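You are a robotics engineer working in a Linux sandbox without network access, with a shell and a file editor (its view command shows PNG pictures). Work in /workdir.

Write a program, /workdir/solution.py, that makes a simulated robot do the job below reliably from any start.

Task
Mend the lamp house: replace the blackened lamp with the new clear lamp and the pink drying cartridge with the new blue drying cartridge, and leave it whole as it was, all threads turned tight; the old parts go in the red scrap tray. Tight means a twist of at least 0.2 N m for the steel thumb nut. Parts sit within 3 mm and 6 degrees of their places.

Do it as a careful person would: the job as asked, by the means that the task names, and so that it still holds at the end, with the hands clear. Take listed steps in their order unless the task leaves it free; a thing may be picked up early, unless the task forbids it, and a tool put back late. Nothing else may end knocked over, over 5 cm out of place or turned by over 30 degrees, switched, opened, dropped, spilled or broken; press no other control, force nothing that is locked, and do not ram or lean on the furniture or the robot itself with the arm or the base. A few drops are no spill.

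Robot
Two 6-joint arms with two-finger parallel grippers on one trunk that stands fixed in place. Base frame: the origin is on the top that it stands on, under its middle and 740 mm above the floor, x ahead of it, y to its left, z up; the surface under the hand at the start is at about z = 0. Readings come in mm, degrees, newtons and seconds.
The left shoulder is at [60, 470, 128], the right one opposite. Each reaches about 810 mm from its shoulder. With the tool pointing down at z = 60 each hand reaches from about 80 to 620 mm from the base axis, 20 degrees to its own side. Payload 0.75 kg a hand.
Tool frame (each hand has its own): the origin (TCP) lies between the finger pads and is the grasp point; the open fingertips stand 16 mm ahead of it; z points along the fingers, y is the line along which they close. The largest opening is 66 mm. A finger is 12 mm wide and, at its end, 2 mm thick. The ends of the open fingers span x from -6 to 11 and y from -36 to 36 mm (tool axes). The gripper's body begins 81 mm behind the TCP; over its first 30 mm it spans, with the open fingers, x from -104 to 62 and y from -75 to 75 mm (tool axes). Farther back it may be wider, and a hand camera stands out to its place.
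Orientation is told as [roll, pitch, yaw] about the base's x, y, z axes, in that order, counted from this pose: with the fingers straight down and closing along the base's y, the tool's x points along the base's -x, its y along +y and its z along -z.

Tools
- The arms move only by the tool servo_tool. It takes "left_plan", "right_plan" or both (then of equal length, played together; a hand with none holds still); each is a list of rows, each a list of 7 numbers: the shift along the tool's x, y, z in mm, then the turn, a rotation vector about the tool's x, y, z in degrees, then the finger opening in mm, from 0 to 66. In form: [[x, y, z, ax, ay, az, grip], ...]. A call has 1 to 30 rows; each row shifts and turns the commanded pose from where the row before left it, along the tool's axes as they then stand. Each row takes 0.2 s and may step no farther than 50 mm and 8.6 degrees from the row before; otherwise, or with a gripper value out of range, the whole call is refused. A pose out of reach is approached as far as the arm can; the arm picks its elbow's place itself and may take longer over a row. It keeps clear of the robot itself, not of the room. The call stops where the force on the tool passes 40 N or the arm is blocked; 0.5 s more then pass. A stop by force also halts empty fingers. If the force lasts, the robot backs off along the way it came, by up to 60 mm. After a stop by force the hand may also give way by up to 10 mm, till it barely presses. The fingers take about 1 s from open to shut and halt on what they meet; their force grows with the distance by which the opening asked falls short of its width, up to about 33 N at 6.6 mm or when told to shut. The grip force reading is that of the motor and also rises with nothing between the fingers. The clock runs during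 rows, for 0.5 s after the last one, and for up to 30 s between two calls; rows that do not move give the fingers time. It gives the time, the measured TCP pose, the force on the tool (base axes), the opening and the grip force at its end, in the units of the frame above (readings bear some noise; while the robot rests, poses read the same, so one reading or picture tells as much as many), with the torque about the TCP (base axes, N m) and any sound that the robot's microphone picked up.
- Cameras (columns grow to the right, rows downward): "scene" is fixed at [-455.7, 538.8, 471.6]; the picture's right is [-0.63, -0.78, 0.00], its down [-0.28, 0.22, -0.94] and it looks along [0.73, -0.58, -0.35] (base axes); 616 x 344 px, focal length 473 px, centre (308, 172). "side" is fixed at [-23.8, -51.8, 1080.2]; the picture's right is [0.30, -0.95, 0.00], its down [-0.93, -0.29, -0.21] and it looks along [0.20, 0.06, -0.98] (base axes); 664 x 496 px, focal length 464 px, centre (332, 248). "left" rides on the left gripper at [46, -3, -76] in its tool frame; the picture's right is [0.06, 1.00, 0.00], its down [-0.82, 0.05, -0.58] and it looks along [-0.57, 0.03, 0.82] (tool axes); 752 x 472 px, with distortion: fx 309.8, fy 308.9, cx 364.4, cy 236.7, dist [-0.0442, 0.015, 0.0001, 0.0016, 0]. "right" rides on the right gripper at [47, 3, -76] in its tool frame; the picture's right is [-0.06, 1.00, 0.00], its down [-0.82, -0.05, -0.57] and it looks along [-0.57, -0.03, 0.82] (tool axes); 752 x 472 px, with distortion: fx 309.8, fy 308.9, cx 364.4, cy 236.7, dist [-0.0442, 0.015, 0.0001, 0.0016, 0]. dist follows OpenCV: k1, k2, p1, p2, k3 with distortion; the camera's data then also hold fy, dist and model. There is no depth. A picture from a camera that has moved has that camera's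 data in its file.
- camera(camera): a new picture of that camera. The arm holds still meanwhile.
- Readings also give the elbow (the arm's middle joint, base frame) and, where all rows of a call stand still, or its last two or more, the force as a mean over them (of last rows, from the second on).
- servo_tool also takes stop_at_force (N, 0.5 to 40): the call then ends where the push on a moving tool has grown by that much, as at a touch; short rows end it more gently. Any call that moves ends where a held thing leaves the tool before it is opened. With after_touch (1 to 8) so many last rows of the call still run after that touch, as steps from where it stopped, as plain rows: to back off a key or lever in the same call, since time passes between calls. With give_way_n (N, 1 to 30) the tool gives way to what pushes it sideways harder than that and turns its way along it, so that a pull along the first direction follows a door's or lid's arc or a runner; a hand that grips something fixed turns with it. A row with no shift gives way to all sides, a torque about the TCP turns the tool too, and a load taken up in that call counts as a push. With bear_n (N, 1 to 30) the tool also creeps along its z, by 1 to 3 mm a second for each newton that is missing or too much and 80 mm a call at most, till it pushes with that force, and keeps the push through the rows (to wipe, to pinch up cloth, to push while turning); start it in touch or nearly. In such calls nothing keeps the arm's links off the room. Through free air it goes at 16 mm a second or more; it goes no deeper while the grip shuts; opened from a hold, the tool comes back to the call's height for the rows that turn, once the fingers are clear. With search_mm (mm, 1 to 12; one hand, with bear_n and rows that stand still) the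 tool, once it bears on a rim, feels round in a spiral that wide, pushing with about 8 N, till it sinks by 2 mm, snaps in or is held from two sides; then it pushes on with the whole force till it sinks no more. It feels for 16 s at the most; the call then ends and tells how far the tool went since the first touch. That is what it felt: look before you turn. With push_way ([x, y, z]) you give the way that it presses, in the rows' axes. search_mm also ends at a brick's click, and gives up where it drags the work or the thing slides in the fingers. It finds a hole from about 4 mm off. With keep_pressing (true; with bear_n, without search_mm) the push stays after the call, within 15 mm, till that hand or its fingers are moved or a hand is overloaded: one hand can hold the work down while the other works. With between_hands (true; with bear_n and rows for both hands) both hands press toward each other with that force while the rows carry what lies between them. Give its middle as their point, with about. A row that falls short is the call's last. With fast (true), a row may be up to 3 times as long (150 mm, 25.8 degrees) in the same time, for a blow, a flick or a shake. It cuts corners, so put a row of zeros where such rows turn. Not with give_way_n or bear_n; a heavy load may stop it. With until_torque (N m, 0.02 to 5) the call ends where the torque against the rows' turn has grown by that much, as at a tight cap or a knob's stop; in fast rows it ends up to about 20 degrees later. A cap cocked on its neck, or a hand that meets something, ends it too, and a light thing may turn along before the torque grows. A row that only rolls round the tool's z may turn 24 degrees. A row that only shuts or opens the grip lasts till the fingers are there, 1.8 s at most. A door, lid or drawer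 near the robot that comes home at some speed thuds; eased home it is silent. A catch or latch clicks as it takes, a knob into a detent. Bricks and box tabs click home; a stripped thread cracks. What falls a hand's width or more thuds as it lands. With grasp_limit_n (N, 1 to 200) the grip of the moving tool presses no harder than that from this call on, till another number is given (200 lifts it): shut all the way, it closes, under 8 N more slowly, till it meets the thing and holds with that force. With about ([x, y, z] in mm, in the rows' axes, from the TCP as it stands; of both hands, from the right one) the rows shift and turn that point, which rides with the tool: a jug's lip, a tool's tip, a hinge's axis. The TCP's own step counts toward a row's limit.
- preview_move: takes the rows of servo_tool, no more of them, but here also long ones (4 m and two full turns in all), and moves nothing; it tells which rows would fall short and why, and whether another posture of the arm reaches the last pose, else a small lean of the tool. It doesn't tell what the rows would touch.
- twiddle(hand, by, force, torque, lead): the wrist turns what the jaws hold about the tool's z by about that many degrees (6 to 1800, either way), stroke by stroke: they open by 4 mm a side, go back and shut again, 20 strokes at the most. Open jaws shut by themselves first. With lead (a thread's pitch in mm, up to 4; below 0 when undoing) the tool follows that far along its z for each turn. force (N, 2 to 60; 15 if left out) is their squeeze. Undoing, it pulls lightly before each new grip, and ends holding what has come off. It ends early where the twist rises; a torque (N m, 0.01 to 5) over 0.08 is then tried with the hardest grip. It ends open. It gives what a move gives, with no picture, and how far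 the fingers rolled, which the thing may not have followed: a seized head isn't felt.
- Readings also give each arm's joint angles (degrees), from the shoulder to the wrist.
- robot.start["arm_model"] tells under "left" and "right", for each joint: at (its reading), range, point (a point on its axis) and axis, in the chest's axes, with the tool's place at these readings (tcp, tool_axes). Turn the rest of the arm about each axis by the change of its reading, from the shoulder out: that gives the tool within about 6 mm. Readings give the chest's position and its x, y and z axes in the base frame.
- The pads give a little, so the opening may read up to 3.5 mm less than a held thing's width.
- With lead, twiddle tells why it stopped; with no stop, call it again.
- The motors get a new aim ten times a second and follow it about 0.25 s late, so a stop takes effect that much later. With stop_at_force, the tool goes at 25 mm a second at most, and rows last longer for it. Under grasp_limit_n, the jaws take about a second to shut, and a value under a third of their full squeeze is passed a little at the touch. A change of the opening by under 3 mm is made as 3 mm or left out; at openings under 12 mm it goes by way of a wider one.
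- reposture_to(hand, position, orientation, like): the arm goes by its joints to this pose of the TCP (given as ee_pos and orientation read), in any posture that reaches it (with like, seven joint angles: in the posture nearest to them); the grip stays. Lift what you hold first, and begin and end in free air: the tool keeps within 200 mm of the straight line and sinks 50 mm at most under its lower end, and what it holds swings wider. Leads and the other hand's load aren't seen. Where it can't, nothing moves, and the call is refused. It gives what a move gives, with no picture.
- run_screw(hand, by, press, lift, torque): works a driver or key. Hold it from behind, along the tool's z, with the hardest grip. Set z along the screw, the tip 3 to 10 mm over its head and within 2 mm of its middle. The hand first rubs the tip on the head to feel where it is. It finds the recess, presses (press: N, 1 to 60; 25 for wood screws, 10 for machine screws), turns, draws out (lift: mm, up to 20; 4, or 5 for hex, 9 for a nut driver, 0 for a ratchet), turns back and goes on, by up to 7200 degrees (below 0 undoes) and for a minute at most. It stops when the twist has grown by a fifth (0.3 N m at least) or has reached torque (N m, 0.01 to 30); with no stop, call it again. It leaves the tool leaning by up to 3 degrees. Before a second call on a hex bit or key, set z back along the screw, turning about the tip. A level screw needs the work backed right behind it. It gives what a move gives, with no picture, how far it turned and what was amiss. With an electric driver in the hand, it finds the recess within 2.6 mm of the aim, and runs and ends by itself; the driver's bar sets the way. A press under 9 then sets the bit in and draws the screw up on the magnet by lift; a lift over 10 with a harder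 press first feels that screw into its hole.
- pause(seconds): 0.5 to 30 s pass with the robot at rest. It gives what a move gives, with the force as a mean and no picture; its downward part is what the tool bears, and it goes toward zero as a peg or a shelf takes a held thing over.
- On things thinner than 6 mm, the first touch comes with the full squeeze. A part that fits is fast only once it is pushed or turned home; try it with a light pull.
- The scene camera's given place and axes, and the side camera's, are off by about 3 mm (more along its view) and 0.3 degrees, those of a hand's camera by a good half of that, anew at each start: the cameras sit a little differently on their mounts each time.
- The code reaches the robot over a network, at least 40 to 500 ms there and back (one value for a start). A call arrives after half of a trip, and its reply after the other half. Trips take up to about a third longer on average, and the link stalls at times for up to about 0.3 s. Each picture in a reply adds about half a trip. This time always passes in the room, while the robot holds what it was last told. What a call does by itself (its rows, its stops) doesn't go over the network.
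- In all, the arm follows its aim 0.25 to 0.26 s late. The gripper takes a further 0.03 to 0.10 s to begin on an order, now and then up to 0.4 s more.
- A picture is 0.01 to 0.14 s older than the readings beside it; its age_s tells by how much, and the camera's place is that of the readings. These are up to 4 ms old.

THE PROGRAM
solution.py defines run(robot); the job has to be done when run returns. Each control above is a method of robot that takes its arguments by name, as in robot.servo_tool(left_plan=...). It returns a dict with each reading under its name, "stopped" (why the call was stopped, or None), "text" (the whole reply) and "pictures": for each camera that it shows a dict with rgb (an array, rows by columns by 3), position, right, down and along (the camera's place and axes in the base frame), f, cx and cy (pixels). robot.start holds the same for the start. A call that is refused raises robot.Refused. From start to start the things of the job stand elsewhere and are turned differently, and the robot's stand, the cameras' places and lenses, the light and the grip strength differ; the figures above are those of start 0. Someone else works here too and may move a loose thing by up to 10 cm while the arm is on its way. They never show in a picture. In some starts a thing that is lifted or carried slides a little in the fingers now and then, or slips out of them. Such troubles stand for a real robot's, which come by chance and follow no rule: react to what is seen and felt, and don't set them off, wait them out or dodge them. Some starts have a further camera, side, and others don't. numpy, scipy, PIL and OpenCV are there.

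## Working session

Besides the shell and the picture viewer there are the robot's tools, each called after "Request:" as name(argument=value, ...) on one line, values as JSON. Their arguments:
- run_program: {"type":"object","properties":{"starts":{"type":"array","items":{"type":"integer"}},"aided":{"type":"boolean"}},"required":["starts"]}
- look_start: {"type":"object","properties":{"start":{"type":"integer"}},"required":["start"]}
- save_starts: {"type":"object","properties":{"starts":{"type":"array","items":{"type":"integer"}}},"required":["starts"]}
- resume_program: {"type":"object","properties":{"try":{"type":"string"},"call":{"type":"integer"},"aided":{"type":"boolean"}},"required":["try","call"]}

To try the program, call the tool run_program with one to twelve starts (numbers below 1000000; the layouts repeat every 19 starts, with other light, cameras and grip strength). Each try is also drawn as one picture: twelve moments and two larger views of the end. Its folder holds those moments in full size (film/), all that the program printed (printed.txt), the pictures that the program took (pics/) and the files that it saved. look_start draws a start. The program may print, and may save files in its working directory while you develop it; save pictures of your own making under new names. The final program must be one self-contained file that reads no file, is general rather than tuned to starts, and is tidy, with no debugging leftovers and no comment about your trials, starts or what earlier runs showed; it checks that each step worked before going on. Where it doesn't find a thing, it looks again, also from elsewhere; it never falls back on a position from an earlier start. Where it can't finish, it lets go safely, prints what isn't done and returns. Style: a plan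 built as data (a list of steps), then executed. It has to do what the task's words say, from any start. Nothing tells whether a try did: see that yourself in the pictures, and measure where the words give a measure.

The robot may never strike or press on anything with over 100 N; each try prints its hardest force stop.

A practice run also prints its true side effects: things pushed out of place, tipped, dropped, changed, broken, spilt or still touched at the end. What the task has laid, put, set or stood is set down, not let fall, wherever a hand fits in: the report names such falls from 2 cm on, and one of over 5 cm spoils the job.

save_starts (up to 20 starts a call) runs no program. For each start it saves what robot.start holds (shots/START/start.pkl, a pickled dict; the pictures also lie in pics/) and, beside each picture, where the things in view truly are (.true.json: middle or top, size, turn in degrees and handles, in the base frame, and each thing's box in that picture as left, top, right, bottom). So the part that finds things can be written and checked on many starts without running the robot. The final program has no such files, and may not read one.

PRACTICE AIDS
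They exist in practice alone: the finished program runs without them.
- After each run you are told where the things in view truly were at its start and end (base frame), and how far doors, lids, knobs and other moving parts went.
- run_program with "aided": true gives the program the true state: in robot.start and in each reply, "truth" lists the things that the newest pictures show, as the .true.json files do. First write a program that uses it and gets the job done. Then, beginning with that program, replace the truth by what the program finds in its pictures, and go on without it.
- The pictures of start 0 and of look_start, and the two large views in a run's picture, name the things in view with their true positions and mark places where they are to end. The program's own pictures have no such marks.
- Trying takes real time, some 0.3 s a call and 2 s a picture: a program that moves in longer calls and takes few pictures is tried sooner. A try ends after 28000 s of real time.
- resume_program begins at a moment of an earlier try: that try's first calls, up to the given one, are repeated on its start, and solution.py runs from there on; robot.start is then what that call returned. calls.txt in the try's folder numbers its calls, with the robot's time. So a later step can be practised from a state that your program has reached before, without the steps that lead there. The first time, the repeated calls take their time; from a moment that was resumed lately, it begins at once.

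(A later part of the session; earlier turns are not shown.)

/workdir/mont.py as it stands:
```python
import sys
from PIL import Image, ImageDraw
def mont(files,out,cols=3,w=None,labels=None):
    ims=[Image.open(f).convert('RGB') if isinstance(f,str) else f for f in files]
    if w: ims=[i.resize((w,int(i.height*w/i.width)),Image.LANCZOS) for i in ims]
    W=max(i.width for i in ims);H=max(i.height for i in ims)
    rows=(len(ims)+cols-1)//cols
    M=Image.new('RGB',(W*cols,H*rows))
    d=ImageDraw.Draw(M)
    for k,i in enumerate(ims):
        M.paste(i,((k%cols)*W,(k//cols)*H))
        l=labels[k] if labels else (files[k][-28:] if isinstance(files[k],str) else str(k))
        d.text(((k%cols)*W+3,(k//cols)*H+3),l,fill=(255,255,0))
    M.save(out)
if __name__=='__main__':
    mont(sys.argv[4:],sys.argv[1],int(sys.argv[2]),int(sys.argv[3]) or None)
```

Request:
run_program(starts=[61,66,69,70,72,73,75,77,83,87,80,85], aided=true)

```text
start 61: the program ran to its end; ended at 1395 s after 730 calls; force stops 0; side effects: none; picture: runs/056_start61/film.png
truly, at the start (base frame, mm): lamp house base middle [169.0, 72.0, 52.0], turned -130.0 degrees; lamp hood middle [173.0, 68.0, 75.0], turned -130.0 degrees; blue drying cartridge middle [177.0, -67.0, 10.0], turned 171.0 degrees; clear lamp middle [243.0, -100.0, 14.0], turned 44.0 degrees; steel thumb nut middle [204.0, 105.0, 104.0], turned -130.0 degrees; steel thumb nut middle [142.0, 32.0, 104.0], turned -130.0 degrees; lamp scrap top [30.0, -240.0, 4.0], turned -90.0 degrees; leaflet middle [423.0, 37.0, 133.0], turned -97.0 degrees; spares holder middle [180.0, -240.0, 10.0], turned -90.0 degrees; red scrap tray middle [30.0, -240.0, 15.0], turned -90.0 degrees
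truly, at the end (base frame, mm): lamp house base middle [166.0, 75.0, 52.0], turned -133.0 degrees; lamp hood middle [169.0, 71.0, 75.0], turned -133.0 degrees; steel thumb nut middle [137.0, 36.0, 104.0], turned -38.0 degrees; steel thumb nut middle [202.0, 107.0, 104.0], turned -24.0 degrees; blackened lamp middle [28.0, -272.0, 18.0], turned 101.0 degrees; pink drying cartridge middle [32.0, -205.0, 14.0], turned 180.0 degrees; lamp scrap top [30.0, -240.0, 4.0], turned -90.0 degrees; spares holder middle [180.0, -240.0, 10.0], turned -90.0 degrees; red scrap tray middle [30.0, -240.0, 15.0], turned -90.0 degrees
DONE
calls 730 wall 1545 cpu 134

start 66: the program ran to its end; ended at 1468 s after 767 calls; force stops 0; side effects: none; picture: runs/056_start66/film.png
truly, at the start (base frame, mm): lamp house base middle [212.0, 113.0, 52.0], turned -113.0 degrees; lamp hood middle [217.0, 111.0, 75.0], turned -113.0 degrees; blue drying cartridge middle [270.0, -38.0, 10.0], turned -99.0 degrees; clear lamp middle [149.0, -28.0, 14.0], turned 108.0 degrees; steel thumb nut middle [235.0, 155.0, 104.0], turned -113.0 degrees; steel thumb nut middle [198.0, 67.0, 104.0], turned -113.0 degrees; lamp scrap top [80.0, -240.0, 4.0], turned -90.0 degrees; leaflet middle [435.0, 13.0, 133.0], turned -92.0 degrees; spares holder middle [230.0, -240.0, 10.0], turned -90.0 degrees; red scrap tray middle [80.0, -240.0, 15.0], turned -90.0 degrees
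truly, at the end (base frame, mm): lamp house base middle [202.0, 117.0, 52.0], turned -113.0 degrees; lamp hood middle [207.0, 114.0, 75.0], turned -113.0 degrees; steel thumb nut middle [188.0, 71.0, 104.0], turned -86.0 degrees; steel thumb nut middle [225.0, 159.0, 104.0], turned -30.0 degrees; blackened lamp middle [87.0, -195.0, 18.0], turned -176.0 degrees; pink drying cartridge middle [77.0, -265.0, 14.0], turned 1.0 degrees; lamp scrap top [78.0, -230.0, 4.0], turned -90.0 degrees; spares holder middle [230.0, -240.0, 10.0], turned -90.0 degrees; red scrap tray middle [78.0, -230.0, 15.0], turned -90.0 degrees
fit the blue cartridge: the left arm was stopped: stopped in row 11 (left hand): the held thing left the tool; the commanded pose is now the measured one
DONE
calls 767 wall 1619 cpu 136

start 69: the program ran to its end; ended at 1292 s after 711 calls; force stops 1, the hardest at 46 N; side effects: none; picture: runs/056_start69/film.png
truly, at the start (base frame, mm): lamp house base middle [166.0, 124.0, 52.0], turned -105.0 degrees; lamp hood middle [171.0, 123.0, 75.0], turned -105.0 degrees; blue drying cartridge middle [151.0, -98.0, 10.0], turned 12.0 degrees; clear lamp middle [235.0, -35.0, 14.0], turned 66.0 degrees; steel thumb nut middle [184.0, 169.0, 104.0], turned -105.0 degrees; steel thumb nut middle [158.0, 76.0, 104.0], turned -105.0 degrees; lamp scrap top [80.0, -240.0, 4.0], turned -90.0 degrees; leaflet middle [437.0, 98.0, 133.0], turned -88.0 degrees; spares holder middle [230.0, -240.0, 10.0], turned -90.0 degrees; red scrap tray middle [80.0, -240.0, 15.0], turned -90.0 degrees
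truly, at the end (base frame, mm): lamp house base middle [156.0, 130.0, 52.0], turned -110.0 degrees; lamp hood middle [160.0, 128.0, 75.0], turned -110.0 degrees; steel thumb nut middle [144.0, 83.0, 104.0], turned -10.0 degrees; steel thumb nut middle [177.0, 173.0, 104.0], turned 8.0 degrees; blackened lamp middle [77.0, -202.0, 18.0], turned -9.0 degrees; pink drying cartridge middle [79.0, -274.0, 14.0], turned 89.0 degrees; lamp scrap top [80.0, -238.0, 4.0], turned -90.0 degrees; spares holder middle [230.0, -240.0, 10.0], turned -90.0 degrees; red scrap tray middle [80.0, -238.0, 15.0], turned -90.0 degrees
put on the hood: the hood is not where it was
DONE
calls 711 wall 1475 cpu 138

start 70: the program ran to its end; ended at 1360 s after 742 calls; force stops 0; side effects: none; picture: runs/056_start70/film.png
truly, at the start (base frame, mm): lamp house base middle [161.0, 2.0, 52.0], turned -73.0 degrees; lamp hood middle [165.0, 4.0, 75.0], turned -73.0 degrees; blue drying cartridge middle [224.0, -126.0, 10.0], turned 175.0 degrees; clear lamp middle [174.0, -196.0, 14.0], turned 149.0 degrees; steel thumb nut middle [151.0, 50.0, 104.0], turned -73.0 degrees; steel thumb nut middle [180.0, -42.0, 104.0], turned -73.0 degrees; lamp scrap top [80.0, -240.0, 4.0], turned -90.0 degrees; leaflet middle [406.0, 65.0, 133.0], turned -80.0 degrees; spares holder middle [230.0, -240.0, 10.0], turned -90.0 degrees; red scrap tray middle [80.0, -240.0, 15.0], turned -90.0 degrees
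truly, at the end (base frame, mm): lamp house base middle [160.0, 4.0, 52.0], turned -73.0 degrees; lamp hood middle [165.0, 5.0, 75.0], turned -73.0 degrees; steel thumb nut middle [151.0, 51.0, 104.0], turned 33.0 degrees; steel thumb nut middle [178.0, -40.0, 104.0], turned 13.0 degrees; blackened lamp middle [64.0, -204.0, 18.0], turned 20.0 degrees; pink drying cartridge middle [78.0, -275.0, 14.0], turned -180.0 degrees; lamp scrap top [80.0, -240.0, 4.0], turned -90.0 degrees; spares holder middle [230.0, -243.0, 10.0], turned -90.0 degrees; red scrap tray middle [80.0, -240.0, 15.0], turned -90.0 degrees
DONE
calls 742 wall 1516 cpu 135

start 72: the program ran to its end; ended at 1261 s after 695 calls; force stops 0; side effects: none; picture: runs/056_start72/film.png
truly, at the start (base frame, mm): lamp house base middle [152.0, 45.0, 52.0], turned -75.0 degrees; lamp hood middle [157.0, 46.0, 75.0], turned -75.0 degrees; blue drying cartridge middle [118.0, -113.0, 10.0], turned -4.0 degrees; clear lamp middle [361.0, -214.0, 14.0], turned -57.0 degrees; steel thumb nut middle [145.0, 93.0, 104.0], turned -75.0 degrees; steel thumb nut middle [169.0, 0.0, 104.0], turned -75.0 degrees; lamp scrap top [80.0, -240.0, 4.0], turned -90.0 degrees; leaflet middle [448.0, 81.0, 133.0], turned -74.0 degrees; spares holder middle [230.0, -240.0, 10.0], turned -90.0 degrees; red scrap tray middle [80.0, -240.0, 15.0], turned -90.0 degrees
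truly, at the end (base frame, mm): lamp house base middle [152.0, 48.0, 52.0], turned -76.0 degrees; lamp hood middle [157.0, 49.0, 75.0], turned -76.0 degrees; steel thumb nut middle [145.0, 96.0, 105.0], turned 74.0 degrees; steel thumb nut middle [168.0, 3.0, 104.0], turned 32.0 degrees; blackened lamp middle [79.0, -296.0, 18.0], turned -92.0 degrees; pink drying cartridge middle [57.0, -192.0, 14.0], turned -120.0 degrees; lamp scrap top [79.0, -246.0, 4.0], turned -90.0 degrees; spares holder middle [230.0, -240.0, 10.0], turned -90.0 degrees; red scrap tray middle [79.0, -246.0, 15.0], turned -90.0 degrees
DONE
calls 695 wall 1447 cpu 130

start 73: the program ran to its end; ended at 1645 s after 769 calls; force stops 0; side effects: none; picture: runs/056_start73/film.png
truly, at the start (base frame, mm): lamp house base middle [140.0, 56.0, 52.0], turned -83.0 degrees; lamp hood middle [145.0, 56.0, 75.0], turned -83.0 degrees; blue drying cartridge middle [125.0, -90.0, 10.0], turned -146.0 degrees; clear lamp middle [238.0, -306.0, 14.0], turned -166.0 degrees; steel thumb nut middle [139.0, 104.0, 104.0], turned -83.0 degrees; steel thumb nut middle [151.0, 9.0, 104.0], turned -83.0 degrees; lamp scrap top [30.0, -240.0, 4.0], turned -90.0 degrees; leaflet middle [392.0, 37.0, 133.0], turned -104.0 degrees; spares holder middle [180.0, -240.0, 10.0], turned -90.0 degrees; red scrap tray middle [30.0, -240.0, 15.0], turned -90.0 degrees
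truly, at the end (base frame, mm): lamp house base middle [145.0, 57.0, 52.0], turned -78.0 degrees; lamp hood middle [149.0, 58.0, 75.0], turned -78.0 degrees; steel thumb nut middle [140.0, 105.0, 104.0], turned -31.0 degrees; steel thumb nut middle [159.0, 11.0, 104.0], turned 27.0 degrees; blackened lamp middle [48.0, -205.0, 18.0], turned 158.0 degrees; pink drying cartridge middle [10.0, -276.0, 14.0], turned 150.0 degrees; lamp scrap top [30.0, -240.0, 4.0], turned -90.0 degrees; spares holder middle [180.0, -240.0, 10.0], turned -90.0 degrees; red scrap tray middle [30.0, -240.0, 15.0], turned -90.0 degrees
put on and tighten a thumb nut: a thumb nut does not take the thread
DONE
calls 769 wall 1744 cpu 137

start 75: the program ran to its end; ended at 1325 s after 662 calls; force stops 0; side effects: none; picture: runs/056_start75/film.png
truly, at the start (base frame, mm): lamp house base middle [136.0, 196.0, 52.0], turned -44.0 degrees; lamp hood middle [139.0, 199.0, 75.0], turned -44.0 degrees; blue drying cartridge middle [70.0, -67.0, 10.0], turned 89.0 degrees; clear lamp middle [291.0, -225.0, 14.0], turned -87.0 degrees; steel thumb nut middle [105.0, 233.0, 104.0], turned -44.0 degrees; steel thumb nut middle [174.0, 166.0, 104.0], turned -44.0 degrees; lamp scrap top [30.0, -240.0, 4.0], turned -90.0 degrees; leaflet middle [405.0, 114.0, 133.0], turned -84.0 degrees; spares holder middle [180.0, -240.0, 10.0], turned -90.0 degrees; leaflet middle [389.0, -890.0, 133.0], turned -90.0 degrees
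truly, at the end (base frame, mm): lamp house base middle [138.0, 198.0, 52.0], turned -42.0 degrees; lamp hood middle [142.0, 203.0, 75.0], turned -42.0 degrees; steel thumb nut middle [106.0, 234.0, 104.0], turned 56.0 degrees; steel thumb nut middle [177.0, 170.0, 104.0], turned 97.0 degrees; blackened lamp middle [9.0, -199.0, 18.0], turned 140.0 degrees; pink drying cartridge middle [29.0, -271.0, 14.0], turned 180.0 degrees; lamp scrap top [31.0, -235.0, 4.0], turned -90.0 degrees; spares holder middle [180.0, -240.0, 10.0], turned -90.0 degrees; leaflet middle [405.0, 114.0, 133.0], turned -84.0 degrees; red scrap tray middle [31.0, -235.0, 15.0], turned -90.0 degrees
put on and tighten a thumb nut: the thumb nut has moved
DONE
calls 662 wall 1527 cpu 137

start 77: the program ran to its end; ended at 1334 s after 657 calls; force stops 0; side effects: none; picture: runs/056_start77/film.png
truly, at the start (base frame, mm): lamp house base middle [185.0, 109.0, 52.0], turned -24.0 degrees; lamp hood middle [188.0, 114.0, 75.0], turned -24.0 degrees; blue drying cartridge middle [63.0, -77.0, 10.0], turned -68.0 degrees; clear lamp middle [159.0, -95.0, 14.0], turned 153.0 degrees; steel thumb nut middle [144.0, 133.0, 104.0], turned -24.0 degrees; steel thumb nut middle [231.0, 95.0, 104.0], turned -24.0 degrees; lamp scrap top [80.0, -240.0, 4.0], turned -90.0 degrees; leaflet middle [437.0, -71.0, 133.0], turned -88.0 degrees; spares holder middle [230.0, -240.0, 10.0], turned -90.0 degrees; red scrap tray middle [80.0, -240.0, 15.0], turned -90.0 degrees
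truly, at the end (base frame, mm): lamp house base middle [188.0, 115.0, 52.0], turned -22.0 degrees; lamp hood middle [191.0, 120.0, 75.0], turned -22.0 degrees; steel thumb nut middle [146.0, 138.0, 104.0], turned 101.0 degrees; steel thumb nut middle [235.0, 102.0, 104.0], turned 134.0 degrees; blackened lamp middle [77.0, -194.0, 18.0], turned 170.0 degrees; pink drying cartridge middle [81.0, -268.0, 14.0], turned -1.0 degrees; lamp scrap top [79.0, -231.0, 4.0], turned -91.0 degrees; spares holder middle [230.0, -240.0, 10.0], turned -90.0 degrees; red scrap tray middle [79.0, -231.0, 15.0], turned -91.0 degrees
DONE
calls 657 wall 1487 cpu 130

start 83: the program ran to its end; ended at 1428 s after 739 calls; force stops 0; side effects: none; picture: runs/056_start83/film.png
truly, at the start (base frame, mm): lamp house base middle [28.0, -171.0, 52.0], turned 73.0 degrees; lamp hood middle [24.0, -170.0, 75.0], turned 73.0 degrees; blue drying cartridge middle [117.0, 8.0, 10.0], turned -109.0 degrees; clear lamp middle [-109.0, 11.0, 14.0], turned -116.0 degrees; steel thumb nut middle [10.0, -216.0, 104.0], turned 73.0 degrees; steel thumb nut middle [38.0, -124.0, 104.0], turned 73.0 degrees; lamp scrap top [70.0, 240.0, 4.0], turned 90.0 degrees
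truly, at the end (base frame, mm): lamp house base middle [30.0, -172.0, 52.0], turned 71.0 degrees; lamp hood middle [25.0, -170.0, 75.0], turned 71.0 degrees; blue drying cartridge middle [32.0, -150.0, 54.0], turned 55.0 degrees; clear lamp middle [20.0, -186.0, 59.0], turned 60.0 degrees; steel thumb nut middle [10.0, -216.0, 104.0], turned 150.0 degrees; steel thumb nut middle [41.0, -125.0, 104.0], turned 142.0 degrees; blackened lamp middle [72.0, 190.0, 18.0], turned 171.0 degrees; pink drying cartridge middle [47.0, 269.0, 14.0], turned -119.0 degrees; lamp scrap top [69.0, 232.0, 4.0], turned 91.0 degrees; red scrap tray middle [69.0, 232.0, 15.0], turned 91.0 degrees
take off the hood: the right arm was stopped: stopped in row 6 (right hand): the held thing left the tool; the commanded pose is now the measured one
DONE
calls 739 wall 1585 cpu 160

start 87: the program ran to its end; ended at 1561 s after 864 calls; force stops 0; side effects: none; picture: runs/056_start87/film.png
truly, at the start (base frame, mm): lamp house base middle [459.0, -74.0, 52.0], turned 55.0 degrees; lamp hood middle [455.0, -71.0, 75.0], turned 55.0 degrees; blue drying cartridge middle [222.0, 245.0, 10.0], turned -104.0 degrees; clear lamp middle [424.0, 88.0, 14.0], turned 28.0 degrees; steel thumb nut middle [427.0, -111.0, 104.0], turned 55.0 degrees; steel thumb nut middle [483.0, -32.0, 104.0], turned 55.0 degrees; lamp scrap top [470.0, 240.0, 4.0], turned 90.0 degrees; leaflet middle [186.0, -118.0, 133.0], turned 86.0 degrees; spares holder middle [320.0, 240.0, 10.0], turned 90.0 degrees; red scrap tray middle [470.0, 240.0, 15.0], turned 90.0 degrees
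truly, at the end (base frame, mm): lamp house base middle [456.0, -76.0, 52.0], turned 70.0 degrees; lamp hood middle [452.0, -74.0, 75.0], turned 70.0 degrees; blue drying cartridge middle [459.0, -55.0, 54.0], turned 99.0 degrees; clear lamp middle [446.0, -91.0, 59.0], turned -106.0 degrees; steel thumb nut middle [436.0, -120.0, 104.0], turned 88.0 degrees; steel thumb nut middle [468.0, -30.0, 104.0], turned -177.0 degrees; blackened lamp middle [470.0, 203.0, 18.0], turned -122.0 degrees; pink drying cartridge middle [453.0, 277.0, 14.0], turned 29.0 degrees; lamp scrap top [470.0, 240.0, 4.0], turned 90.0 degrees; spares holder middle [320.0, 240.0, 10.0], turned 90.0 degrees; leaflet middle [186.0, -118.0, 133.0], turned 86.0 degrees; red scrap tray middle [470.0, 240.0, 15.0], turned 90.0 degrees
fit the blue cartridge: the lamp house is not where it was
DONE
calls 864 wall 1736 cpu 143

start 80: the program ran to its end; ended at 1290 s after 725 calls; force stops 0; side effects: none; picture: runs/056_start80/film.png
truly, at the start (base frame, mm): lamp house base middle [169.0, 72.0, 52.0], turned -130.0 degrees; lamp hood middle [173.0, 68.0, 75.0], turned -130.0 degrees; blue drying cartridge middle [177.0, -67.0, 10.0], turned 171.0 degrees; clear lamp middle [243.0, -100.0, 14.0], turned 44.0 degrees; steel thumb nut middle [204.0, 105.0, 104.0], turned -130.0 degrees; steel thumb nut middle [142.0, 32.0, 104.0], turned -130.0 degrees; lamp scrap top [30.0, -240.0, 4.0], turned -90.0 degrees; leaflet middle [423.0, 37.0, 133.0], turned -97.0 degrees; spares holder middle [180.0, -240.0, 10.0], turned -90.0 degrees; red scrap tray middle [30.0, -240.0, 15.0], turned -90.0 degrees
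truly, at the end (base frame, mm): lamp house base middle [166.0, 76.0, 52.0], turned -134.0 degrees; lamp hood middle [170.0, 72.0, 75.0], turned -134.0 degrees; steel thumb nut middle [137.0, 38.0, 104.0], turned -9.0 degrees; steel thumb nut middle [203.0, 107.0, 104.0], turned -114.0 degrees; blackened lamp middle [28.0, -278.0, 18.0], turned -99.0 degrees; pink drying cartridge middle [28.0, -203.0, 14.0], turned 180.0 degrees; lamp scrap top [30.0, -240.0, 4.0], turned -90.0 degrees; spares holder middle [180.0, -240.0, 10.0], turned -90.0 degrees; red scrap tray middle [30.0, -240.0, 15.0], turned -90.0 degrees
DONE
calls 725 wall 1551 cpu 134

start 85: the program ran to its end; ended at 1023 s after 486 calls; force stops 0; side effects: lamp drier is still touched; picture: runs/056_start85/film.png
truly, at the start (base frame, mm): lamp house base middle [212.0, 113.0, 52.0], turned -113.0 degrees; lamp hood middle [217.0, 111.0, 75.0], turned -113.0 degrees; blue drying cartridge middle [270.0, -38.0, 10.0], turned -99.0 degrees; clear lamp middle [149.0, -28.0, 14.0], turned 108.0 degrees; steel thumb nut middle [235.0, 155.0, 104.0], turned -113.0 degrees; steel thumb nut middle [198.0, 67.0, 104.0], turned -113.0 degrees; lamp scrap top [80.0, -240.0, 4.0], turned -90.0 degrees; leaflet middle [435.0, 13.0, 133.0], turned -92.0 degrees; spares holder middle [230.0, -240.0, 10.0], turned -90.0 degrees; red scrap tray middle [80.0, -240.0, 15.0], turned -90.0 degrees
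truly, at the end (base frame, mm): lamp house base middle [212.0, 113.0, 52.0], turned -114.0 degrees; lamp hood middle [23.0, 210.0, 45.0], turned -89.0 degrees; blue drying cartridge middle [210.0, 96.0, 117.0], turned 66.0 degrees; clear lamp middle [223.0, 126.0, 59.0], turned 77.0 degrees; steel thumb nut middle [264.0, 243.0, 9.0], turned -165.0 degrees; steel thumb nut middle [203.0, 272.0, 9.0], turned -118.0 degrees; blackened lamp middle [98.0, -191.0, 18.0], turned -179.0 degrees; pink drying cartridge middle [81.0, -269.0, 14.0], turned 0.0 degrees; lamp scrap top [79.0, -233.0, 4.0], turned -90.0 degrees; leaflet middle [435.0, 13.0, 133.0], turned -92.0 degrees; spares holder middle [230.0, -240.0, 10.0], turned -90.0 degrees; red scrap tray middle [79.0, -233.0, 15.0], turned -90.0 degrees
fit the blue cartridge: the left arm was stopped: it is blocked
fit the blue cartridge: the left arm was stopped: it is blocked
fit the blue cartridge: the left arm was stopped: it is blocked
fit the blue cartridge: the left arm was stopped: it is blocked
fit the blue cartridge: the left arm was stopped: it is blocked
fit the blue cartridge: the left arm was stopped: it is blocked
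fit the blue cartridge: the left arm was stopped: it is blocked
fit the blue cartridge: the left arm was stopped: it is blocked
FAILED 12 fit the blue cartridge
calls 486 wall 1197 cpu 143
```

```bash
cd /workdir; cat lg.sh nl.sh; sed -n '/STEP 12/,$p' runs/056_start85/log.txt | cut -c1-220 | head -90
```

```text
# lg.sh [run] [width] [from line pattern]: log without routine refits
d=${1:-$(ls -d runs/* | tail -1)}; [ -d "$d" ] || d=$(ls -d runs/$d*)
grep -v "refit .* fit 0.[6-9]\|refit .* fit 1.00\| miss " $d/log.txt | sed 's/array//; s/  */ /g' | cut -c1-${2:-160}
# nl.sh run fromstep : nut strokes with the house place
d=runs/$1; sed -n "/STEP ${2:-14}/,\$p" $d/log.txt | grep "stroke\|tug\|HITCH\|refit lamp\|STEP\|searched" | sed 's/refit lamp house fit/H/; s/  */ /g; s/\[ /[/g; s/^\[\([0-9]*\)|[0-9]*\]/\1/; s/ p\[[^]]*\]//; s/M\[.*, /M/' | awk '/ H /{h=$0; sub(/.*@/,"@",h); next} {print $0, h; h=""}' | cut -c1-100
[417|456] STEP 12 fit the blue cartridge cpu 110 wall 1045
[419|458] search blue cartridge 1 [265.5 -37.   90.1] 0.90
[422|461] refit blue cartridge fit 0.99/119 [-0.5 -1.7  4.9] [-0.4 -0.1  0. ] @[269.  -64.6   9.4] T:err[ 2.9 -2.9 -0.6] tilt 90.1/90
[424|463] plan blue cartridge left g66 c0.6->[211.  91.  32.]H 11.98
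[426|463] short 9.46 [-3.6  5.9 -0.3]
[428|467] refit blue cartridge fit 0.93/137 [-0.7 -0.3  0.5] [-0.2 -0.2 -0. ] @[268.8 -64.1   9.2] T:err[ 2.7 -2.4 -0.9] tilt 90.2/90
[428|467] refit lamp house fit 0.88/22 [ 0.  -8.5  0.6] [ 0.1 -0.  -0.1] @[211.3 114.1   0.6]
[428|467] approach 32.29 7.95
[432|471] refit blue cartridge fit 0.88/125 [-0.7  0.   0.1] [ 0.1 -0.2 -0. ] @[268.8 -64.    9.2] T:err[ 2.7 -2.3 -0.9] tilt 90.2/90
[434|473] refit blue cartridge fit 0.87/122 [-0.7  0.2 -0.2] [ 0.2 -0.3  0. ] @[269.  -64.3   9.2] T:err[ 2.8 -2.6 -0.9] tilt 90.3/90
[434|473] miss [ 0.3  0.5 -0.1]
[435|473] grip blue cartridge 18.60
[437|476] in hand blue cartridge fit 0.92/110 [ 0.6 -0.1  0.3] [-0.  -1.6 -0. ] @[267.4 -63.3  48.2] T:err[ 2.2 -2.6 -1.4] tilt 91.6/90
[441|480] in hand blue cartridge fit 0.84/101 [-0.3  0.1 -0.1] [ 0.  -0.2  0. ] @[213.1  91.9 120.3] T:err[ 4.3 -2.4  0.3] tilt 0.7/2
[441|480] refit lamp house fit 0.87/27 [0.2 1.8 0.6] [-0. -0.  1.] @[220.6 109.6   0.6]
[444|483] in hand blue cartridge fit 0.08/10 [ 0.   0.  -0.1] [-0.  -0.2 -0. ] @[212.8  89.7  64.8] T:err[ 4.6 -3.3  0.8] tilt 0.4/2
[444|483] in hand again blue cartridge fit 0.08/10 [ 0.   0.  -0.1] [-0.  -0.2 -0. ] @[212.8  89.7  64.8] T:err[ 4.6 -3.3  0.8] tilt 0.4/2
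[444|483] refit lamp house fit 0.72/71 [1.3 1.4 1.2] [ 0.2 -0.2 -1.4] @[221.4 107.8   1.2]
[451|483] HITCH the left arm was stopped: it is blocked
[455|495] plan blue cartridge left g66 c0.6->[213.  89.  31.]H 12.41
[456|495] short 29.72 [-3.4  2.9  0.9]
[456|495] HITCH the left arm was stopped: it is blocked
[460|500] plan blue cartridge left g66 c0.6->[213.  89.  31.]H 14.41
[461|500] short 24.10 [ 1.7 -1.7  0.8]
[461|500] HITCH the left arm was stopped: it is blocked
[465|505] plan blue cartridge left g66 c0.6->[213.  89.  31.]H 16.41
[466|505] short 27.36 [ 3.7 -4.3 -1.5]
[466|505] HITCH the left arm was stopped: it is blocked
[470|510] plan blue cartridge left g66 c0.6->[213.  89.  31.]H 18.41
[471|510] short 26.21 [ 2.  -3.6 -0.8]
[471|510] HITCH the left arm was stopped: it is blocked
[475|515] plan blue cartridge left g66 c0.6->[213.  89.  31.]H 20.41
[476|515] short 23.51 [ 1.6 -2.4  1. ]
[476|515] HITCH the left arm was stopped: it is blocked
[480|520] plan blue cartridge left g66 c0.6->[213.  89.  31.]H 22.41
[481|520] short 25.99 [ 3.1 -3.   0.7]
[481|520] HITCH the left arm was stopped: it is blocked
[485|525] plan blue cartridge left g66 c0.6->[213.  89.  31.]H 24.41
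[486|525] short 25.57 [ 4.2 -3.2 -1. ]
[486|525] HITCH the left arm was stopped: it is blocked
```

```bash
cd /workdir && for s in 66 69 73 75 83 87; do echo == $s; grep -B7 -A7 HITCH runs/056_start$s/log.txt | cut -c1-200; done
```

```text
== 66
[501|534] work 3 13.47 p[212.7  96.   78.4] w18.6 F[-3.3  5.3 15. ] M[0.48, -0.25, 0.39] 
[502|534] work 8 13.37 p[212.8  96.1  78.3] w18.6 F[-2.   3.8 16. ] M[0.0, -0.14, 0.36] 
[503|534] work 13 13.37 p[212.9  96.1  78.3] w18.6 F[ 1.   1.6 24.2] M[0.34, -0.14, 0.2] 
[504|534] work 18 13.27 p[212.9  96.1  78.2] w18.6 F[-1.5  4.6 31.1] M[0.32, -0.13, 0.31] 
[508|550] refit lamp house fit 0.65/241 [-6.9  0.2  2.4] [0.1 0.1 0.4] @[219.4 111.5   2.4]
[509|550] !  stopped in row 11 (left hand): the held thing left the tool
[509|550] short 29.60 [-0.7  1.2  0.8]
[509|550] HITCH the left arm was stopped: stopped in row 11 (left hand): the held thing left the tool; the commanded pose is now the measured one
[513|555] refit lamp house fit 0.69/415 [-0.5 -6.2 -0.3] [-0.4  0.4  2.8] @[213.9 114.4  -0.3]
[517|559] refit lamp house fit 0.67/361 [ 0.  -0.1  0.8] [-0.4  0.8  0.3] @[213.8 114.4   0.8]
[517|559] miss [ 0.3  0.4 -0. ]
[518|559] work 4 16.16 p[209.9  92.9 102.5] w0.0 F[0.2 0.8 7.9] M[0.06, 0.0, -0.03] 
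[519|559] work 4 13.37 p[210.4  92.6  99.7] w0.0 F[ 1.5 -0.4 10.2] M[0.0, 0.04, -0.04] 
[520|559] work 4 10.97 p[210.5  92.6  97.3] w0.0 F[ 0.5 -2.3  9.4] M[0.0, 0.05, 0.02] 
[521|559] work 4 9.09 p[209.4  91.8  95.4] w0.0 F[ 0.7 -3.  14. ] M[0.05, 0.06, -0.07] 
== 69
[476|515] TRUTH [(54.0, 0), (59.0, 0)]
[476|516] plan hood left g0 c0.0->[161. 125.  30.]H 1.45
[479|519] refit hood fit 0.03/4 [ 0.3 -4.  -0.3] [ 0.1 -0.  -0.9] @[ 24.  209.6  -0.3] T:err[-33.1 -66.4  -0.3] tilt 0.1/0
[479|519] refit hood fit 0.30/44 [-6.4 21.8 -0.2] [-0.   0.  -0.6] @[ 49.7 216.4  -0.2] T:err[ -7.3 -59.7  -0.2] tilt 0.0/0
[479|519] search hood 0 [ 54.8 271.7  88.3] 0.32
[479|519] search hood 1 [ 52.6 308.8   8.1] 0.32
[479|519] search hood 2 [ 53.1 308.9 189. ] 0.32
[479|519] HITCH the hood is not where it was
[481|520] TRUTH [(54.0, 0), (59.0, 0)]
[481|521] search hood 0 [ 32.3 283.4  90.3] 0.86
[483|523] refit hood fit 1.00/193 [-64.4  22.5  -0.4] [-0.  -0.4 -0.8] @[ 50.1 274.5  -0.4] T:err[-6.9 -1.2 -0.4] tilt 0.4/0
[485|524] TRUTH [(54.0, 0), (59.0, 0)]
[485|525] plan hood left g0 c0.0->[161. 125.  30.]H 5.44
[487|527] refit hood fit 1.00/149 [-0.3 -0.1 -0.3] [-0.  -0.3  0. ] @[ 50.1 274.8  -0.3] T:err[-6.9 -1.  -0.3] tilt 0.3/0
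[487|527] refit lamp house fit 0.31/16 [2.2 0.4 0.5] [-0.  -0.1  0.4] @[160.5 122.5   0.5]
== 73
[589|633] refit lamp house fit 0.96/102 [ 0.2 -0.   0.5] [-0.  -0.1  0.1] @[150.2  56.3   0.5]
[589|633] miss [-0.3  0.2  0. ]
[589|633] mark mount
[590|633] work 2 12.00 p[141.1 104.7 127.5] w24.5 F[ 0.8 -1.1  1. ] M[-0.02, 0.02, -0.06] 
[591|633] work 2 11.31 p[141.  105.2 126.8] w24.5 F[ 1.5 -1.1 10.3] M[0.15, 0.04, 0.09] 
[592|633] first stroke 329.02 -2.23 p[138.1 106.4 124.6] w24.5 F[ 2.2 -3.5  5.5] M[0.17, 0.0, 0.08] 
[593|633] tug 8.07 p[137.5 109.  132.6] w24.5 F[ 0.3  0.1 -4.1] M[-0.05, -0.06, 0.03] 
[595|633] HITCH a thumb nut does not take the thread
[598|643] plan thumb nut left g0 c0.0->[141. 103.  96.]H 2.51
[600|645] in hand thumb nut fit 0.90/89 [-0.3  0.1 -0.2] [-0.1  3.4 -0. ] @[140.5 100.5 137. ] T:err[-0.5  0.1  0.5] tilt 4.2/6
[600|645] refit lamp house fit 0.99/167 [-1.  -0.3  0.1] [ 0.1 -0.3  0.2] @[149.8  57.2   0.1]
[603|648] in hand thumb nut fit 0.88/87 [ 0.  -0.  -0.2] [-0.1  0.4 -0. ] @[139.7 105.5 124.7] T:err[-0.4  0.5  0.2] tilt 0.5/2
[603|648] refit lamp house fit 0.94/152 [-0.4  0.3  0.4] [ 0.1 -0.1  0. ] @[150.   57.6   0.4]
[613|658] refit lamp house fit 0.90/91 [0.4 0.3 0.5] [ 0.4 -0.1 -0.1] @[150.4  57.3   0.5]
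[613|658] miss [ 0.8 -1.2 -0.3]
== 75
[564|607] refit thumb nut fit 0.27/35 [ 1.8 -5.7 -0.1] [ 0.1 -0.   0. ] @[-140.   199.2   -0.1] T:err[-80.   24.2  -0.6] tilt 0.1/0
[564|607] search thumb nut 0 [-71.2 174.3 112.5] 0.63
[564|607] refit thumb nut fit 0.77/53 [-2.2 -5.9 -0.9] [0.2 0.1 0. ] @[-64.9 174.6  -0.9] T:err[-4.9 -0.4 -1.4] tilt 0.2/0
[564|607] search thumb nut 1 [-129.7  225.6  304. ] 0.65
[564|607] refit thumb nut fit 0.17/17 [ 0.9 11.9  0.6] [-1.3  0.   0. ] @[-144.   225.5   13.6] T:err[-79.4  43.3   4.6] tilt 90.0/0
[564|607] search thumb nut 2 [-71.2 174.3 292.5] 0.63
[564|607] refit thumb nut fit 0.76/52 [ 2.2  6.  -0.8] [-0.2 -0.1  0. ] @[-64.9 174.6  -0.8] T:err[-4.8 -0.4 -1.3] tilt 0.2/0
[564|607] HITCH the thumb nut has moved
[566|609] plan thumb nut left g0 c0.0->[170. 169.  97.]H 4.52
[568|611] refit thumb nut fit 0.81/124 [-0.  -1.2 -0.3] [0.1 0.  0. ] @[-63.8 175.1  -0.3] T:err[-3.8  0.1 -0.8] tilt 0.1/0
[568|611] approach 32.99 16.67
[572|615] refit thumb nut fit 0.81/124 [ 0.3  0.2 -0.2] [0. 0. 0.] @[-64.  175.3  -0.2] T:err[-4.   0.4 -0.7] tilt 0.1/0
[581|624] refit thumb nut fit 0.90/137 [-0.2  0.  -0.1] [-0.1  0.1  0. ] @[-64.  175.2  -0.1] T:err[-4.   0.2 -0.6] tilt 0.1/0
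[581|624] miss [0.2 0.3 0.4]
[582|624] grip thumb nut 24.40
== 83
[231|264] approach 17.00 18.95
[235|268] refit lamp house fit 0.91/209 [ 0.2 -0.1  0.1] [-0.5 -0.2  0.1] @[  25.2 -169.7    0.1]
[238|271] refit lamp house fit 0.85/150 [0.3 0.1 0.2] [-0.5 -0.1  0.1] @[  25.2 -169.3    0.2]
[238|271] miss [0.6 0.6 0.5]
[239|271] grip hood 9.30
[240|271] !  stopped in row 6 (right hand): the held thing left the tool
[240|271] short 33.27 [-1.3  0.6  1. ]
[240|271] HITCH the right arm was stopped: stopped in row 6 (right hand): the held thing left the tool; the commanded pose is now the measured one
[244|277] search hood 2 [ 32.9 -60.5  63.9] 0.55
[247|280] search hood 0 None 0.00
[247|280] search hood 1 [ -40.9 -157.5   76.2] 0.29
[247|280] search hood 2 [ -17.8 -259.9  -10.1] 0.13
[247|280] refit hood fit 0.97/188 [ 2.  -4.6  0.2] [-0.2  0.3 -1. ] @[  24.7 -169.8   30.2] T:err[-0.4  1.5  0.2] tilt 0.4/0
[247|280] refit hood fit 0.53/119 [ 6.6 -3.8 25.3] [-5.7 -1.7  1.6] @[   1.9 -159.5   34.5] T:err[-6.3  3.8  0.5] tilt 24.4/0
[247|280] refit hood fit 0.61/88 [ 2.9  5.8 10.9] [ 16.7   4.7 -10.5] @[  59.1 -178.1   69.4] T:err[ -9.1  -0.1 -15.8] tilt 103.1/0
== 87
[555|598] search lamp house 0 [ 369.1 -145.9   13.1] 0.50
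[555|598] refit lamp house fit 0.29/156 [ 8.2 13.6  1.4] [-0.6 -0.3  5.5] @[ 374.1 -130.8    1.4]
[555|598] search lamp house 0 [ 358.9 -166.6   -0.4] 0.51
[555|598] refit lamp house fit 0.25/152 [-0.6  1.3  1.4] [-0.   0.3  7.9] @[ 358.3 -165.3    1.4]
[555|598] search lamp house 0 [ 404.2 -151.2  133.6] 0.45
[555|598] refit lamp house fit 0.23/138 [-13.4   1.3   2.5] [ 0.2 -1.2  4.8] @[ 412.5 -161.8    2.5]
[555|598] search lamp house 0 [ 331.3 -154.2   70.9] 0.41
[555|598] HITCH the lamp house is not where it was
[557|600] search lamp house 0 [399.2 -93.3  63.5] 1.36
[561|604] refit lamp house fit 0.70/453 [15.7 12.1 -1.9] [-0.1 -0.5 10.6] @[397.7 -97.1  -1.9]
[564|607] refit lamp house fit 0.74/436 [-1.9  0.1 -0.4] [-0.   0.6 -0.4] @[397.  -98.9  -0.4]
[571|614] refit lamp house fit 0.74/395 [0.3 0.  0.1] [-0.2  0.6 -0.1] @[397.  -98.6   0.1]
[571|614] miss [0.1 0.9 0.5]
[572|614] work 4 10.76 p[407.6 -78.7  96.5] w0.0 F[0.5 0.1 2.2] M[-0.01, 0.01, 0.01] 
[573|614] work 4 9.22 p[408.9 -78.6  95. ] w0.0 F[ 2.8  3.5 11.3] M[-0.08, 0.18, 0.04] 
```

```bash
cd /workdir && sed -n 440,462p runs/056_start85/calls.txt | cut -c1-330; ls runs/056_start85/pics | tail -30 | tr '\n' ' '
```

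```text
440 940.7 s servo_tool
441 941.0 s camera
442 943.4 s servo_tool
443 944.8 s servo_tool
444 945.1 s camera
445 947.7 s servo_tool
446 949.1 s servo_tool
447 950.5 s servo_tool
448 951.8 s servo_tool
449 953.3 s servo_tool
450 954.7 s servo_tool
451 956.1 s servo_tool
452 957.7 s servo_tool
453 960.3 s servo_tool
454 960.7 s camera
455 961.1 s camera
456 963.9 s servo_tool
457 965.5 s servo_tool
458 967.2 s servo_tool
459 967.5 s camera
460 967.9 s camera
461 972.2 s servo_tool
462 973.8 s servo_tool
483_left.json 483_left.png 494_scene.json 494_scene.png 495_side.json 495_side.png 499_scene.json 499_scene.png 500_side.json 500_side.png 504_scene.json 504_scene.png 505_side.json 505_side.png 509_scene.json 509_scene.png 510_side.json 510_side.png 514_scene.json 514_scene.png 515_side.json 515_side.png 519_scene.json 519_scene.png 520_side.json 520_side.png 524_scene.json 524_scene.png 525_side.json 525_side.png 
```

```bash
cd /workdir && sed -n '/STEP 12/,/STEP 13/p' runs/056_start66/log.txt | cut -c1-190 | sed -n 1,60p; echo; sed -n '/STEP 12/,/HITCH/p' runs/056_start87/log.txt | cut -c1-170 | tail -62 | head -48
```

```text
[435|475] STEP 12 fit the blue cartridge cpu 111 wall 1040
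[437|477] search blue cartridge 1 [272.4 -39.6  87.3] 0.95
[440|480] refit blue cartridge fit 0.98/117 [-0.7  2.1  6.4] [ 0.1 -0.1 -0. ] @[270.9 -64.8   9.2] T:err[ 4.7 -3.1 -0.8] tilt 90.1/90
[442|482] plan blue cartridge left g66 c0.6->[211.  90.  32.]H 11.79
[446|486] refit blue cartridge fit 0.94/136 [ 0.5 -2.5 -0.2] [-0.1  0.1  0. ] @[268.4 -64.6  10.4] T:err[ 2.2 -2.9  0.5] tilt 89.9/90
[446|486] refit lamp house fit 0.15/4 [ -0.  -10.7   0.7] [0.1 0.  3.6] @[209.4 113.1   0.7]
[446|486] approach 32.41 8.38
[450|490] refit blue cartridge fit 0.90/128 [0.4 0.3 0.3] [-0.1  0.   0. ] @[268.7 -64.4  10.3] T:err[ 2.7 -2.7  0.3] tilt 90.0/90
[453|493] refit blue cartridge fit 0.86/120 [ 0.4  0.2 -0.3] [-0.  -0.1  0. ] @[268.9 -64.7  10.3] T:err[ 2.8 -3.   0.3] tilt 90.1/90
[453|493] miss [ 0.6 -0.4  0.4]
[454|493] grip blue cartridge 18.60
[456|496] in hand blue cartridge fit 0.94/110 [ 0.6 -0.1  0.2] [-0.  -1.5  0. ] @[267.6 -65.4  50.1] T:err[ 2.5 -2.8 -0.4] tilt 91.3/90
[460|500] in hand blue cartridge fit 0.77/91 [ 0.4  0.  -0.1] [ 0.  -1.1  0. ] @[213.3  90.6 122.6] T:err[ 4.3 -2.8  1.6] tilt 1.0/1
[460|500] refit lamp house fit 0.82/23 [ 0.5 -0.3  0.7] [-0.  -0.  -0.1] @[218.7 108.3   0.7]
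[463|503] in hand blue cartridge fit 0.09/10 [-0.5  0.  -3.5] [-0. -1. -0.] @[210.   88.2  60.8] T:err[ 3.8 -4.1 -2.2] tilt 0.9/2
[463|503] in hand again blue cartridge fit 0.09/10 [-0.5  0.  -3.5] [-0. -1. -0.] @[210.   88.2  60.8] T:err[ 3.8 -4.1 -2.2] tilt 0.9/2
[463|503] refit lamp house fit 0.60/47 [ 4.8 -0.4  2.9] [ 0.4 -0.   0.7] @[216.4 104.1   2.9]
[473|514] refit lamp house fit 0.62/65 [-3.5  0.8  2.3] [ 0.5 -0.4 -0.8] @[218.6 107.    2.3]
[473|514] miss [0.9 3.3 0.3]
[483|524] refit lamp house fit 0.39/63 [ 3.3 -0.8  2.4] [-0.5 -0.3  1.4] @[216.4 104.3   2.4]
[483|524] miss [ 1.6 -0.7  0.2]
[493|534] refit lamp house fit 0.48/68 [ 2.4 -1.1  2.4] [-0.5 -0.2  1.6] @[216.6 105.2   2.4]
[493|534] miss [ 0.6 -2.5  0.4]
[493|534] mark mount
[494|534] work 3 16.64 p[211.9  93.2  81.6] w18.6 F[-4.7  7.4  8.8] M[0.1, 0.12, 0.07] 
[495|534] work 3 16.65 p[211.9  92.8  81.5] w18.6 F[-7.8  9.4 15.7] M[0.5, -0.08, 0.42] 
[496|534] work 8 16.44 p[211.6  92.5  81.3] w18.6 F[-9.6  9.8 20.7] M[0.22, -0.16, 0.39] 
[497|534] work 13 16.44 p[211.6  92.5  81.3] w18.6 F[-8.3  6.3 24.1] M[0.07, -0.12, 0.33] 
[498|534] work 18 16.33 p[211.6  92.6  81.2] w18.6 F[-7.4  6.4 30.5] M[-0.18, -0.01, 0.05] 
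[499|534] !  stopped in row 8 (left hand): it sank and bears again, or is held from two sides
[499|534] searched stopped in row 8 (left hand): it sank and bears again, or is held from two sides; the commanded pose is now the measured one
[500|534] !  stopped in row 2 (left hand): the force on the tool changed by as much as was asked
[501|534] work 3 13.47 p[212.7  96.   78.4] w18.6 F[-3.3  5.3 15. ] M[0.48, -0.25, 0.39] 
[502|534] work 8 13.37 p[212.8  96.1  78.3] w18.6 F[-2.   3.8 16. ] M[0.0, -0.14, 0.36] 
[503|534] work 13 13.37 p[212.9  96.1  78.3] w18.6 F[ 1.   1.6 24.2] M[0.34, -0.14, 0.2] 
[504|534] work 18 13.27 p[212.9  96.1  78.2] w18.6 F[-1.5  4.6 31.1] M[0.32, -0.13, 0.31] 
[508|550] refit lamp house fit 0.65/241 [-6.9  0.2  2.4] [0.1 0.1 0.4] @[219.4 111.5   2.4]
[509|550] !  stopped in row 11 (left hand): the held thing left the tool
[509|550] short 29.60 [-0.7  1.2  0.8]
[509|550] HITCH the left arm was stopped: stopped in row 11 (left hand): the held thing left the tool; the commanded pose is now the measured one
[513|555] refit lamp house fit 0.69/415 [-0.5 -6.2 -0.3] [-0.4  0.4  2.8] @[213.9 114.4  -0.3]
[517|559] refit lamp house fit 0.67/361 [ 0.  -0.1  0.8] [-0.4  0.8  0.3] @[213.8 114.4   0.8]
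[517|559] miss [ 0.3  0.4 -0. ]
[518|559] work 4 16.16 p[209.9  92.9 102.5] w0.0 F[0.2 0.8 7.9] M[0.06, 0.0, -0.03] 
[519|559] work 4 13.37 p[210.4  92.6  99.7] w0.0 F[ 1.5 -0.4 10.2] M[0.0, 0.04, -0.04] 
[520|559] work 4 10.97 p[210.5  92.6  97.3] w0.0 F[ 0.5 -2.3  9.4] M[0.0, 0.05, 0.02] 
[521|559] work 4 9.09 p[209.4  91.8  95.4] w0.0 F[ 0.7 -3.  14. ] M[0.05, 0.06, -0.07] 
[522|559] work 4 8.92 p[209.   91.3  95.3] w0.0 F[ 0.2 -4.2 15.3] M[0.04, 0.06, 0.01] 
[523|559] work 11 8.96 p[208.8  91.3  95.3] w0.0 F[-2.   2.  20.7] M[-0.16, -0.06, 0.07] 
[524|559] work 17 8.96 p[208.9  91.3  95.3] w0.0 F[-0.2 -3.  31.4] M[0.08, 0.14, 0.07] 
[526|559] pressed 0.96 0
[526|559] STEP 13 put on the hood cpu 121 wall 1210

[490|532] STEP 12 fit the blue cartridge cpu 108 wall 1086
[492|534] search blue cartridge 1 [225.  251.4  68.7] 1.36
[495|537] refit blue cartridge fit 0.96/139 [-0.9  8.9  0.2] [11.1 -0.  -0. ] @[224.4 223.    9. ] T:err[ 8.1  1.3 -1. ] tilt 90.0/90
[497|539] plan blue cartridge left g66 c0.6->[ 416. -106.   33.]H 10.06
[500|542] refit blue cartridge fit 0.93/135 [-1.9 -0.6 -1.4] [-0.2 -0.1  0. ] @[223.5 221.8   8. ] T:err[ 7.2  0.1 -2.1] tilt 90.1/90
[500|542] refit holder fit 0.78/90 [-3.4 -0.8 -2.3] [-0.4  0.1 -0.1] @[326.8 242.6  -2.3]
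[500|542] approach 26.09 10.82
[504|546] refit blue cartridge fit 0.90/128 [-1.   0.9  0.3] [ 0.2 -0.1  0. ] @[224.4 221.9   8.9] T:err[ 8.1  0.2 -1.2] tilt 90.1/90
[508|550] refit blue cartridge fit 0.90/127 [-1.   0.  -0.3] [ 0.  -0.2  0. ] @[224.3 221.6   8.9] T:err[ 8.  -0.1 -1.2] tilt 90.2/90
[508|550] miss [-0.2  0.4 -1.1]
[509|550] grip blue cartridge 18.50
[511|553] in hand blue cartridge fit 0.95/112 [ 0.1 -0.1  0.3] [-0.1 -0.8 -0. ] @[223.7 222.   51.1] T:err[ 7.4  0.3 -1.5] tilt 91.5/90
[512|553] short 8.89 [-11.4   8.7  -1.8]
[514|556] in hand blue cartridge fit 0.66/79 [-0.5 -0.1 -0.2] [ 0.  -0.6 -0. ] @[ 417.7 -106.1  120. ] T:err[ 6.9 -3.4  3. ] tilt 0.7/1
[514|556] refit lamp house fit 0.76/100 [0.7 4.3 3.7] [-0.2  1.   4.9] @[ 400.5 -119.5    3.7]
[515|556] short 8.57 [12.1 -9.4 -3.5]
[517|559] in hand blue cartridge fit 0.56/67 [0.2 0.1 0.5] [ 0.1 -1.5  0. ] @[ 411.3 -101.    67.2] T:err[ 6.3 -2.2  2.2] tilt 0.5/3
[517|559] refit lamp house fit 0.73/251 [4.  1.5 3. ] [-0.1  0.7  1. ] @[ 401.3 -115.3    3. ]
[518|559] short 7.42 [ 2.7 -2.7  1.9]
[527|569] refit lamp house fit 0.72/207 [-2.2 -0.5  3. ] [ 0.3  0.4 -0.8] @[ 400.6 -117.5    3. ]
[527|569] miss [-2.3 -4.1  2.6]
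[532|575] refit lamp house fit 0.72/210 [ 1. -0.  3.] [-0.2  0.5  0. ] @[ 401.2 -116.6    3. ]
[532|575] miss [ 0.1  1.1 -0.2]
[542|585] refit lamp house fit 0.77/212 [-0.7  0.9  3.2] [0.3 0.5 0.9] @[ 400.1 -116.7    3.2]
[542|585] miss [-0.1 -0.4  0.8]
[542|585] mark mount
[543|585] work 3 17.19 p[414.5 -86.4  81.5] w18.5 F[ 6.4 -4.4  1.9] M[0.06, -0.03, -0.18] 
[544|585] work 3 16.69 p[414.6 -86.4  81. ] w18.5 F[ 5.3 -2.8  3.4] M[0.07, 0.0, -0.15] 
[545|585] work 8 15.15 p[414.4 -86.6  79.4] w18.5 F[ 7.1 -5.   9.6] M[0.01, -0.03, -0.18] 
[546|585] work 8 15.06 p[414.3 -86.8  79.3] w18.5 F[ 2.4 -2.  10.2] M[-0.11, -0.07, -0.17] 
[547|585] work 13 9.99 p[413.9 -86.9  74.3] w18.5 F[ 5.7 -5.2 15.1] M[-0.24, 0.04, -0.18] 
[548|585] work 13 7.48 p[414.1 -87.3  71.8] w18.5 F[ 4.8 -4.1 15.5] M[-0.04, -0.07, -0.31] 
[549|585] work 13 6.56 p[413.8 -87.4  70.9] w18.5 F[ 4.8 -3.1 16.2] M[0.01, -0.09, -0.3] 
[550|585] work 18 3.72 p[413.7 -87.5  68.1] w18.5 F[ 4.7 -3.7 22.1] M[0.1, -0.15, -0.1] 
[551|585] work 18 3.72 p[413.7 -87.5  68. ] w18.5 F[ 3.6 -1.5 25.1] M[0.17, -0.08, 0.01] 
[554|585] short 7.12 [10.4 -8.  -3.6]
[555|598] refit lamp house fit 0.27/123 [-0.   5.5  1.1] [0.  0.6 0.3] @[ 395.3 -114.     1.1]
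[555|598] refit lamp house fit 0.28/132 [-22.5   2.2  -2.5] [ 0.   0.3 -0.1] @[ 386.6 -135.    -2.5]
[555|598] search lamp house 0 [ 369.1 -145.9   13.1] 0.50
[555|598] refit lamp house fit 0.29/156 [ 8.2 13.6  1.4] [-0.6 -0.3  5.5] @[ 374.1 -130.8    1.4]
[555|598] search lamp house 0 [ 358.9 -166.6   -0.4] 0.51
[555|598] refit lamp house fit 0.25/152 [-0.6  1.3  1.4] [-0.   0.3  7.9] @[ 358.3 -165.3    1.4]
[555|598] search lamp house 0 [ 404.2 -151.2  133.6] 0.45
[555|598] refit lamp house fit 0.23/138 [-13.4   1.3   2.5] [ 0.2 -1.2  4.8] @[ 412.5 -161.8    2.5]
[555|598] search lamp house 0 [ 331.3 -154.2   70.9] 0.41
[555|598] HITCH the lamp house is not where it was
```

```bash
cd /workdir && cat ov.py | head -40; python3 ov.py 056_start85 480:0 483:0 483:2; cp v/a.png v/a1.png; python3 mont.py v/b.png 2 752 runs/056_start85/pics/494_scene.png runs/056_start85/pics/483_left.png runs/056_start66/pics/503_left.png runs/056_start66/pics/514_left.png
```

```text
"""ov.py run pic[:k] ... -> v/a.png overlays (yellow guess, red fit); also importable: case(run,pic)"""
from devsol import *
import dev, glob, sys
from mont import mont
def records(run):
    out=[]
    with open(run+'/fits.pkl','rb') as f:
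        try:
            while True: out.append(pickle.load(f))
        except EOFError: return out
class R: start = pickle.load(open('/workdir/shots/0/start.pkl', 'rb'))
def restore(run,rec):
    job=Mender(R); arms={a.side:a for a in job.arms}
    st=sorted(glob.glob(run+'/state_*.pkl'))
    if st:
        old=pickle.load(open(st[0],'rb'))[2]
        for a,b in zip(job.arms,old.arms): a.kin=b.kin
    for side,(read,err,mount,w) in rec['arms'].items():
        a=arms[side]; a.read,a.errors,a.mount,a.width=read,err,mount,w
    for t,(local,host,floor) in zip(job.room.things,rec['things']):
        t.put(local, job.room.house if host=='house' else arms.get(host)); t.floor=floor
    f=[g for g in glob.glob('%s/pics/%s_*.png'%(run,rec['pic']))][0]; arm=arms[f.split('_')[-1][:-4]]
    view=View(dev.load_pic(f)); view.T=arm.T@arm.mount
    for hull in finger_hulls(arm.width): view.hide(carry(arm.T,hull),3)
    thing=min([t for t in job.room.things if t.name==rec['name'] and t.known],key=lambda t:gap(t.T,rec['guess'])[0])
    return job,arm,view,thing
if __name__=='__main__':
    run=glob.glob('runs/%s*'%sys.argv[1])[0]; recs=records(run); ims=[]; labels=[]
    for p in sys.argv[2:]:
        p,_,k=p.partition(':'); rec=[r for r in recs if int(r['pic'])==int(p)][int(k or -1)]
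        job,arm,view,thing=restore(run,rec)
        if rec['tag']=='refit': job.room.prepare([view],thing)
        sh=job.room.whole(thing)
        ims.append(dev.draw(view,[(sh,rec['fit']),(sh,rec['guess'])][:int(os.environ.get('N',1))],scale=float(os.environ.get('S',1)))); labels.append(p+' '+rec['name'])
    mont(ims,'v/a.png',min(len(ims),2),labels=labels)
```

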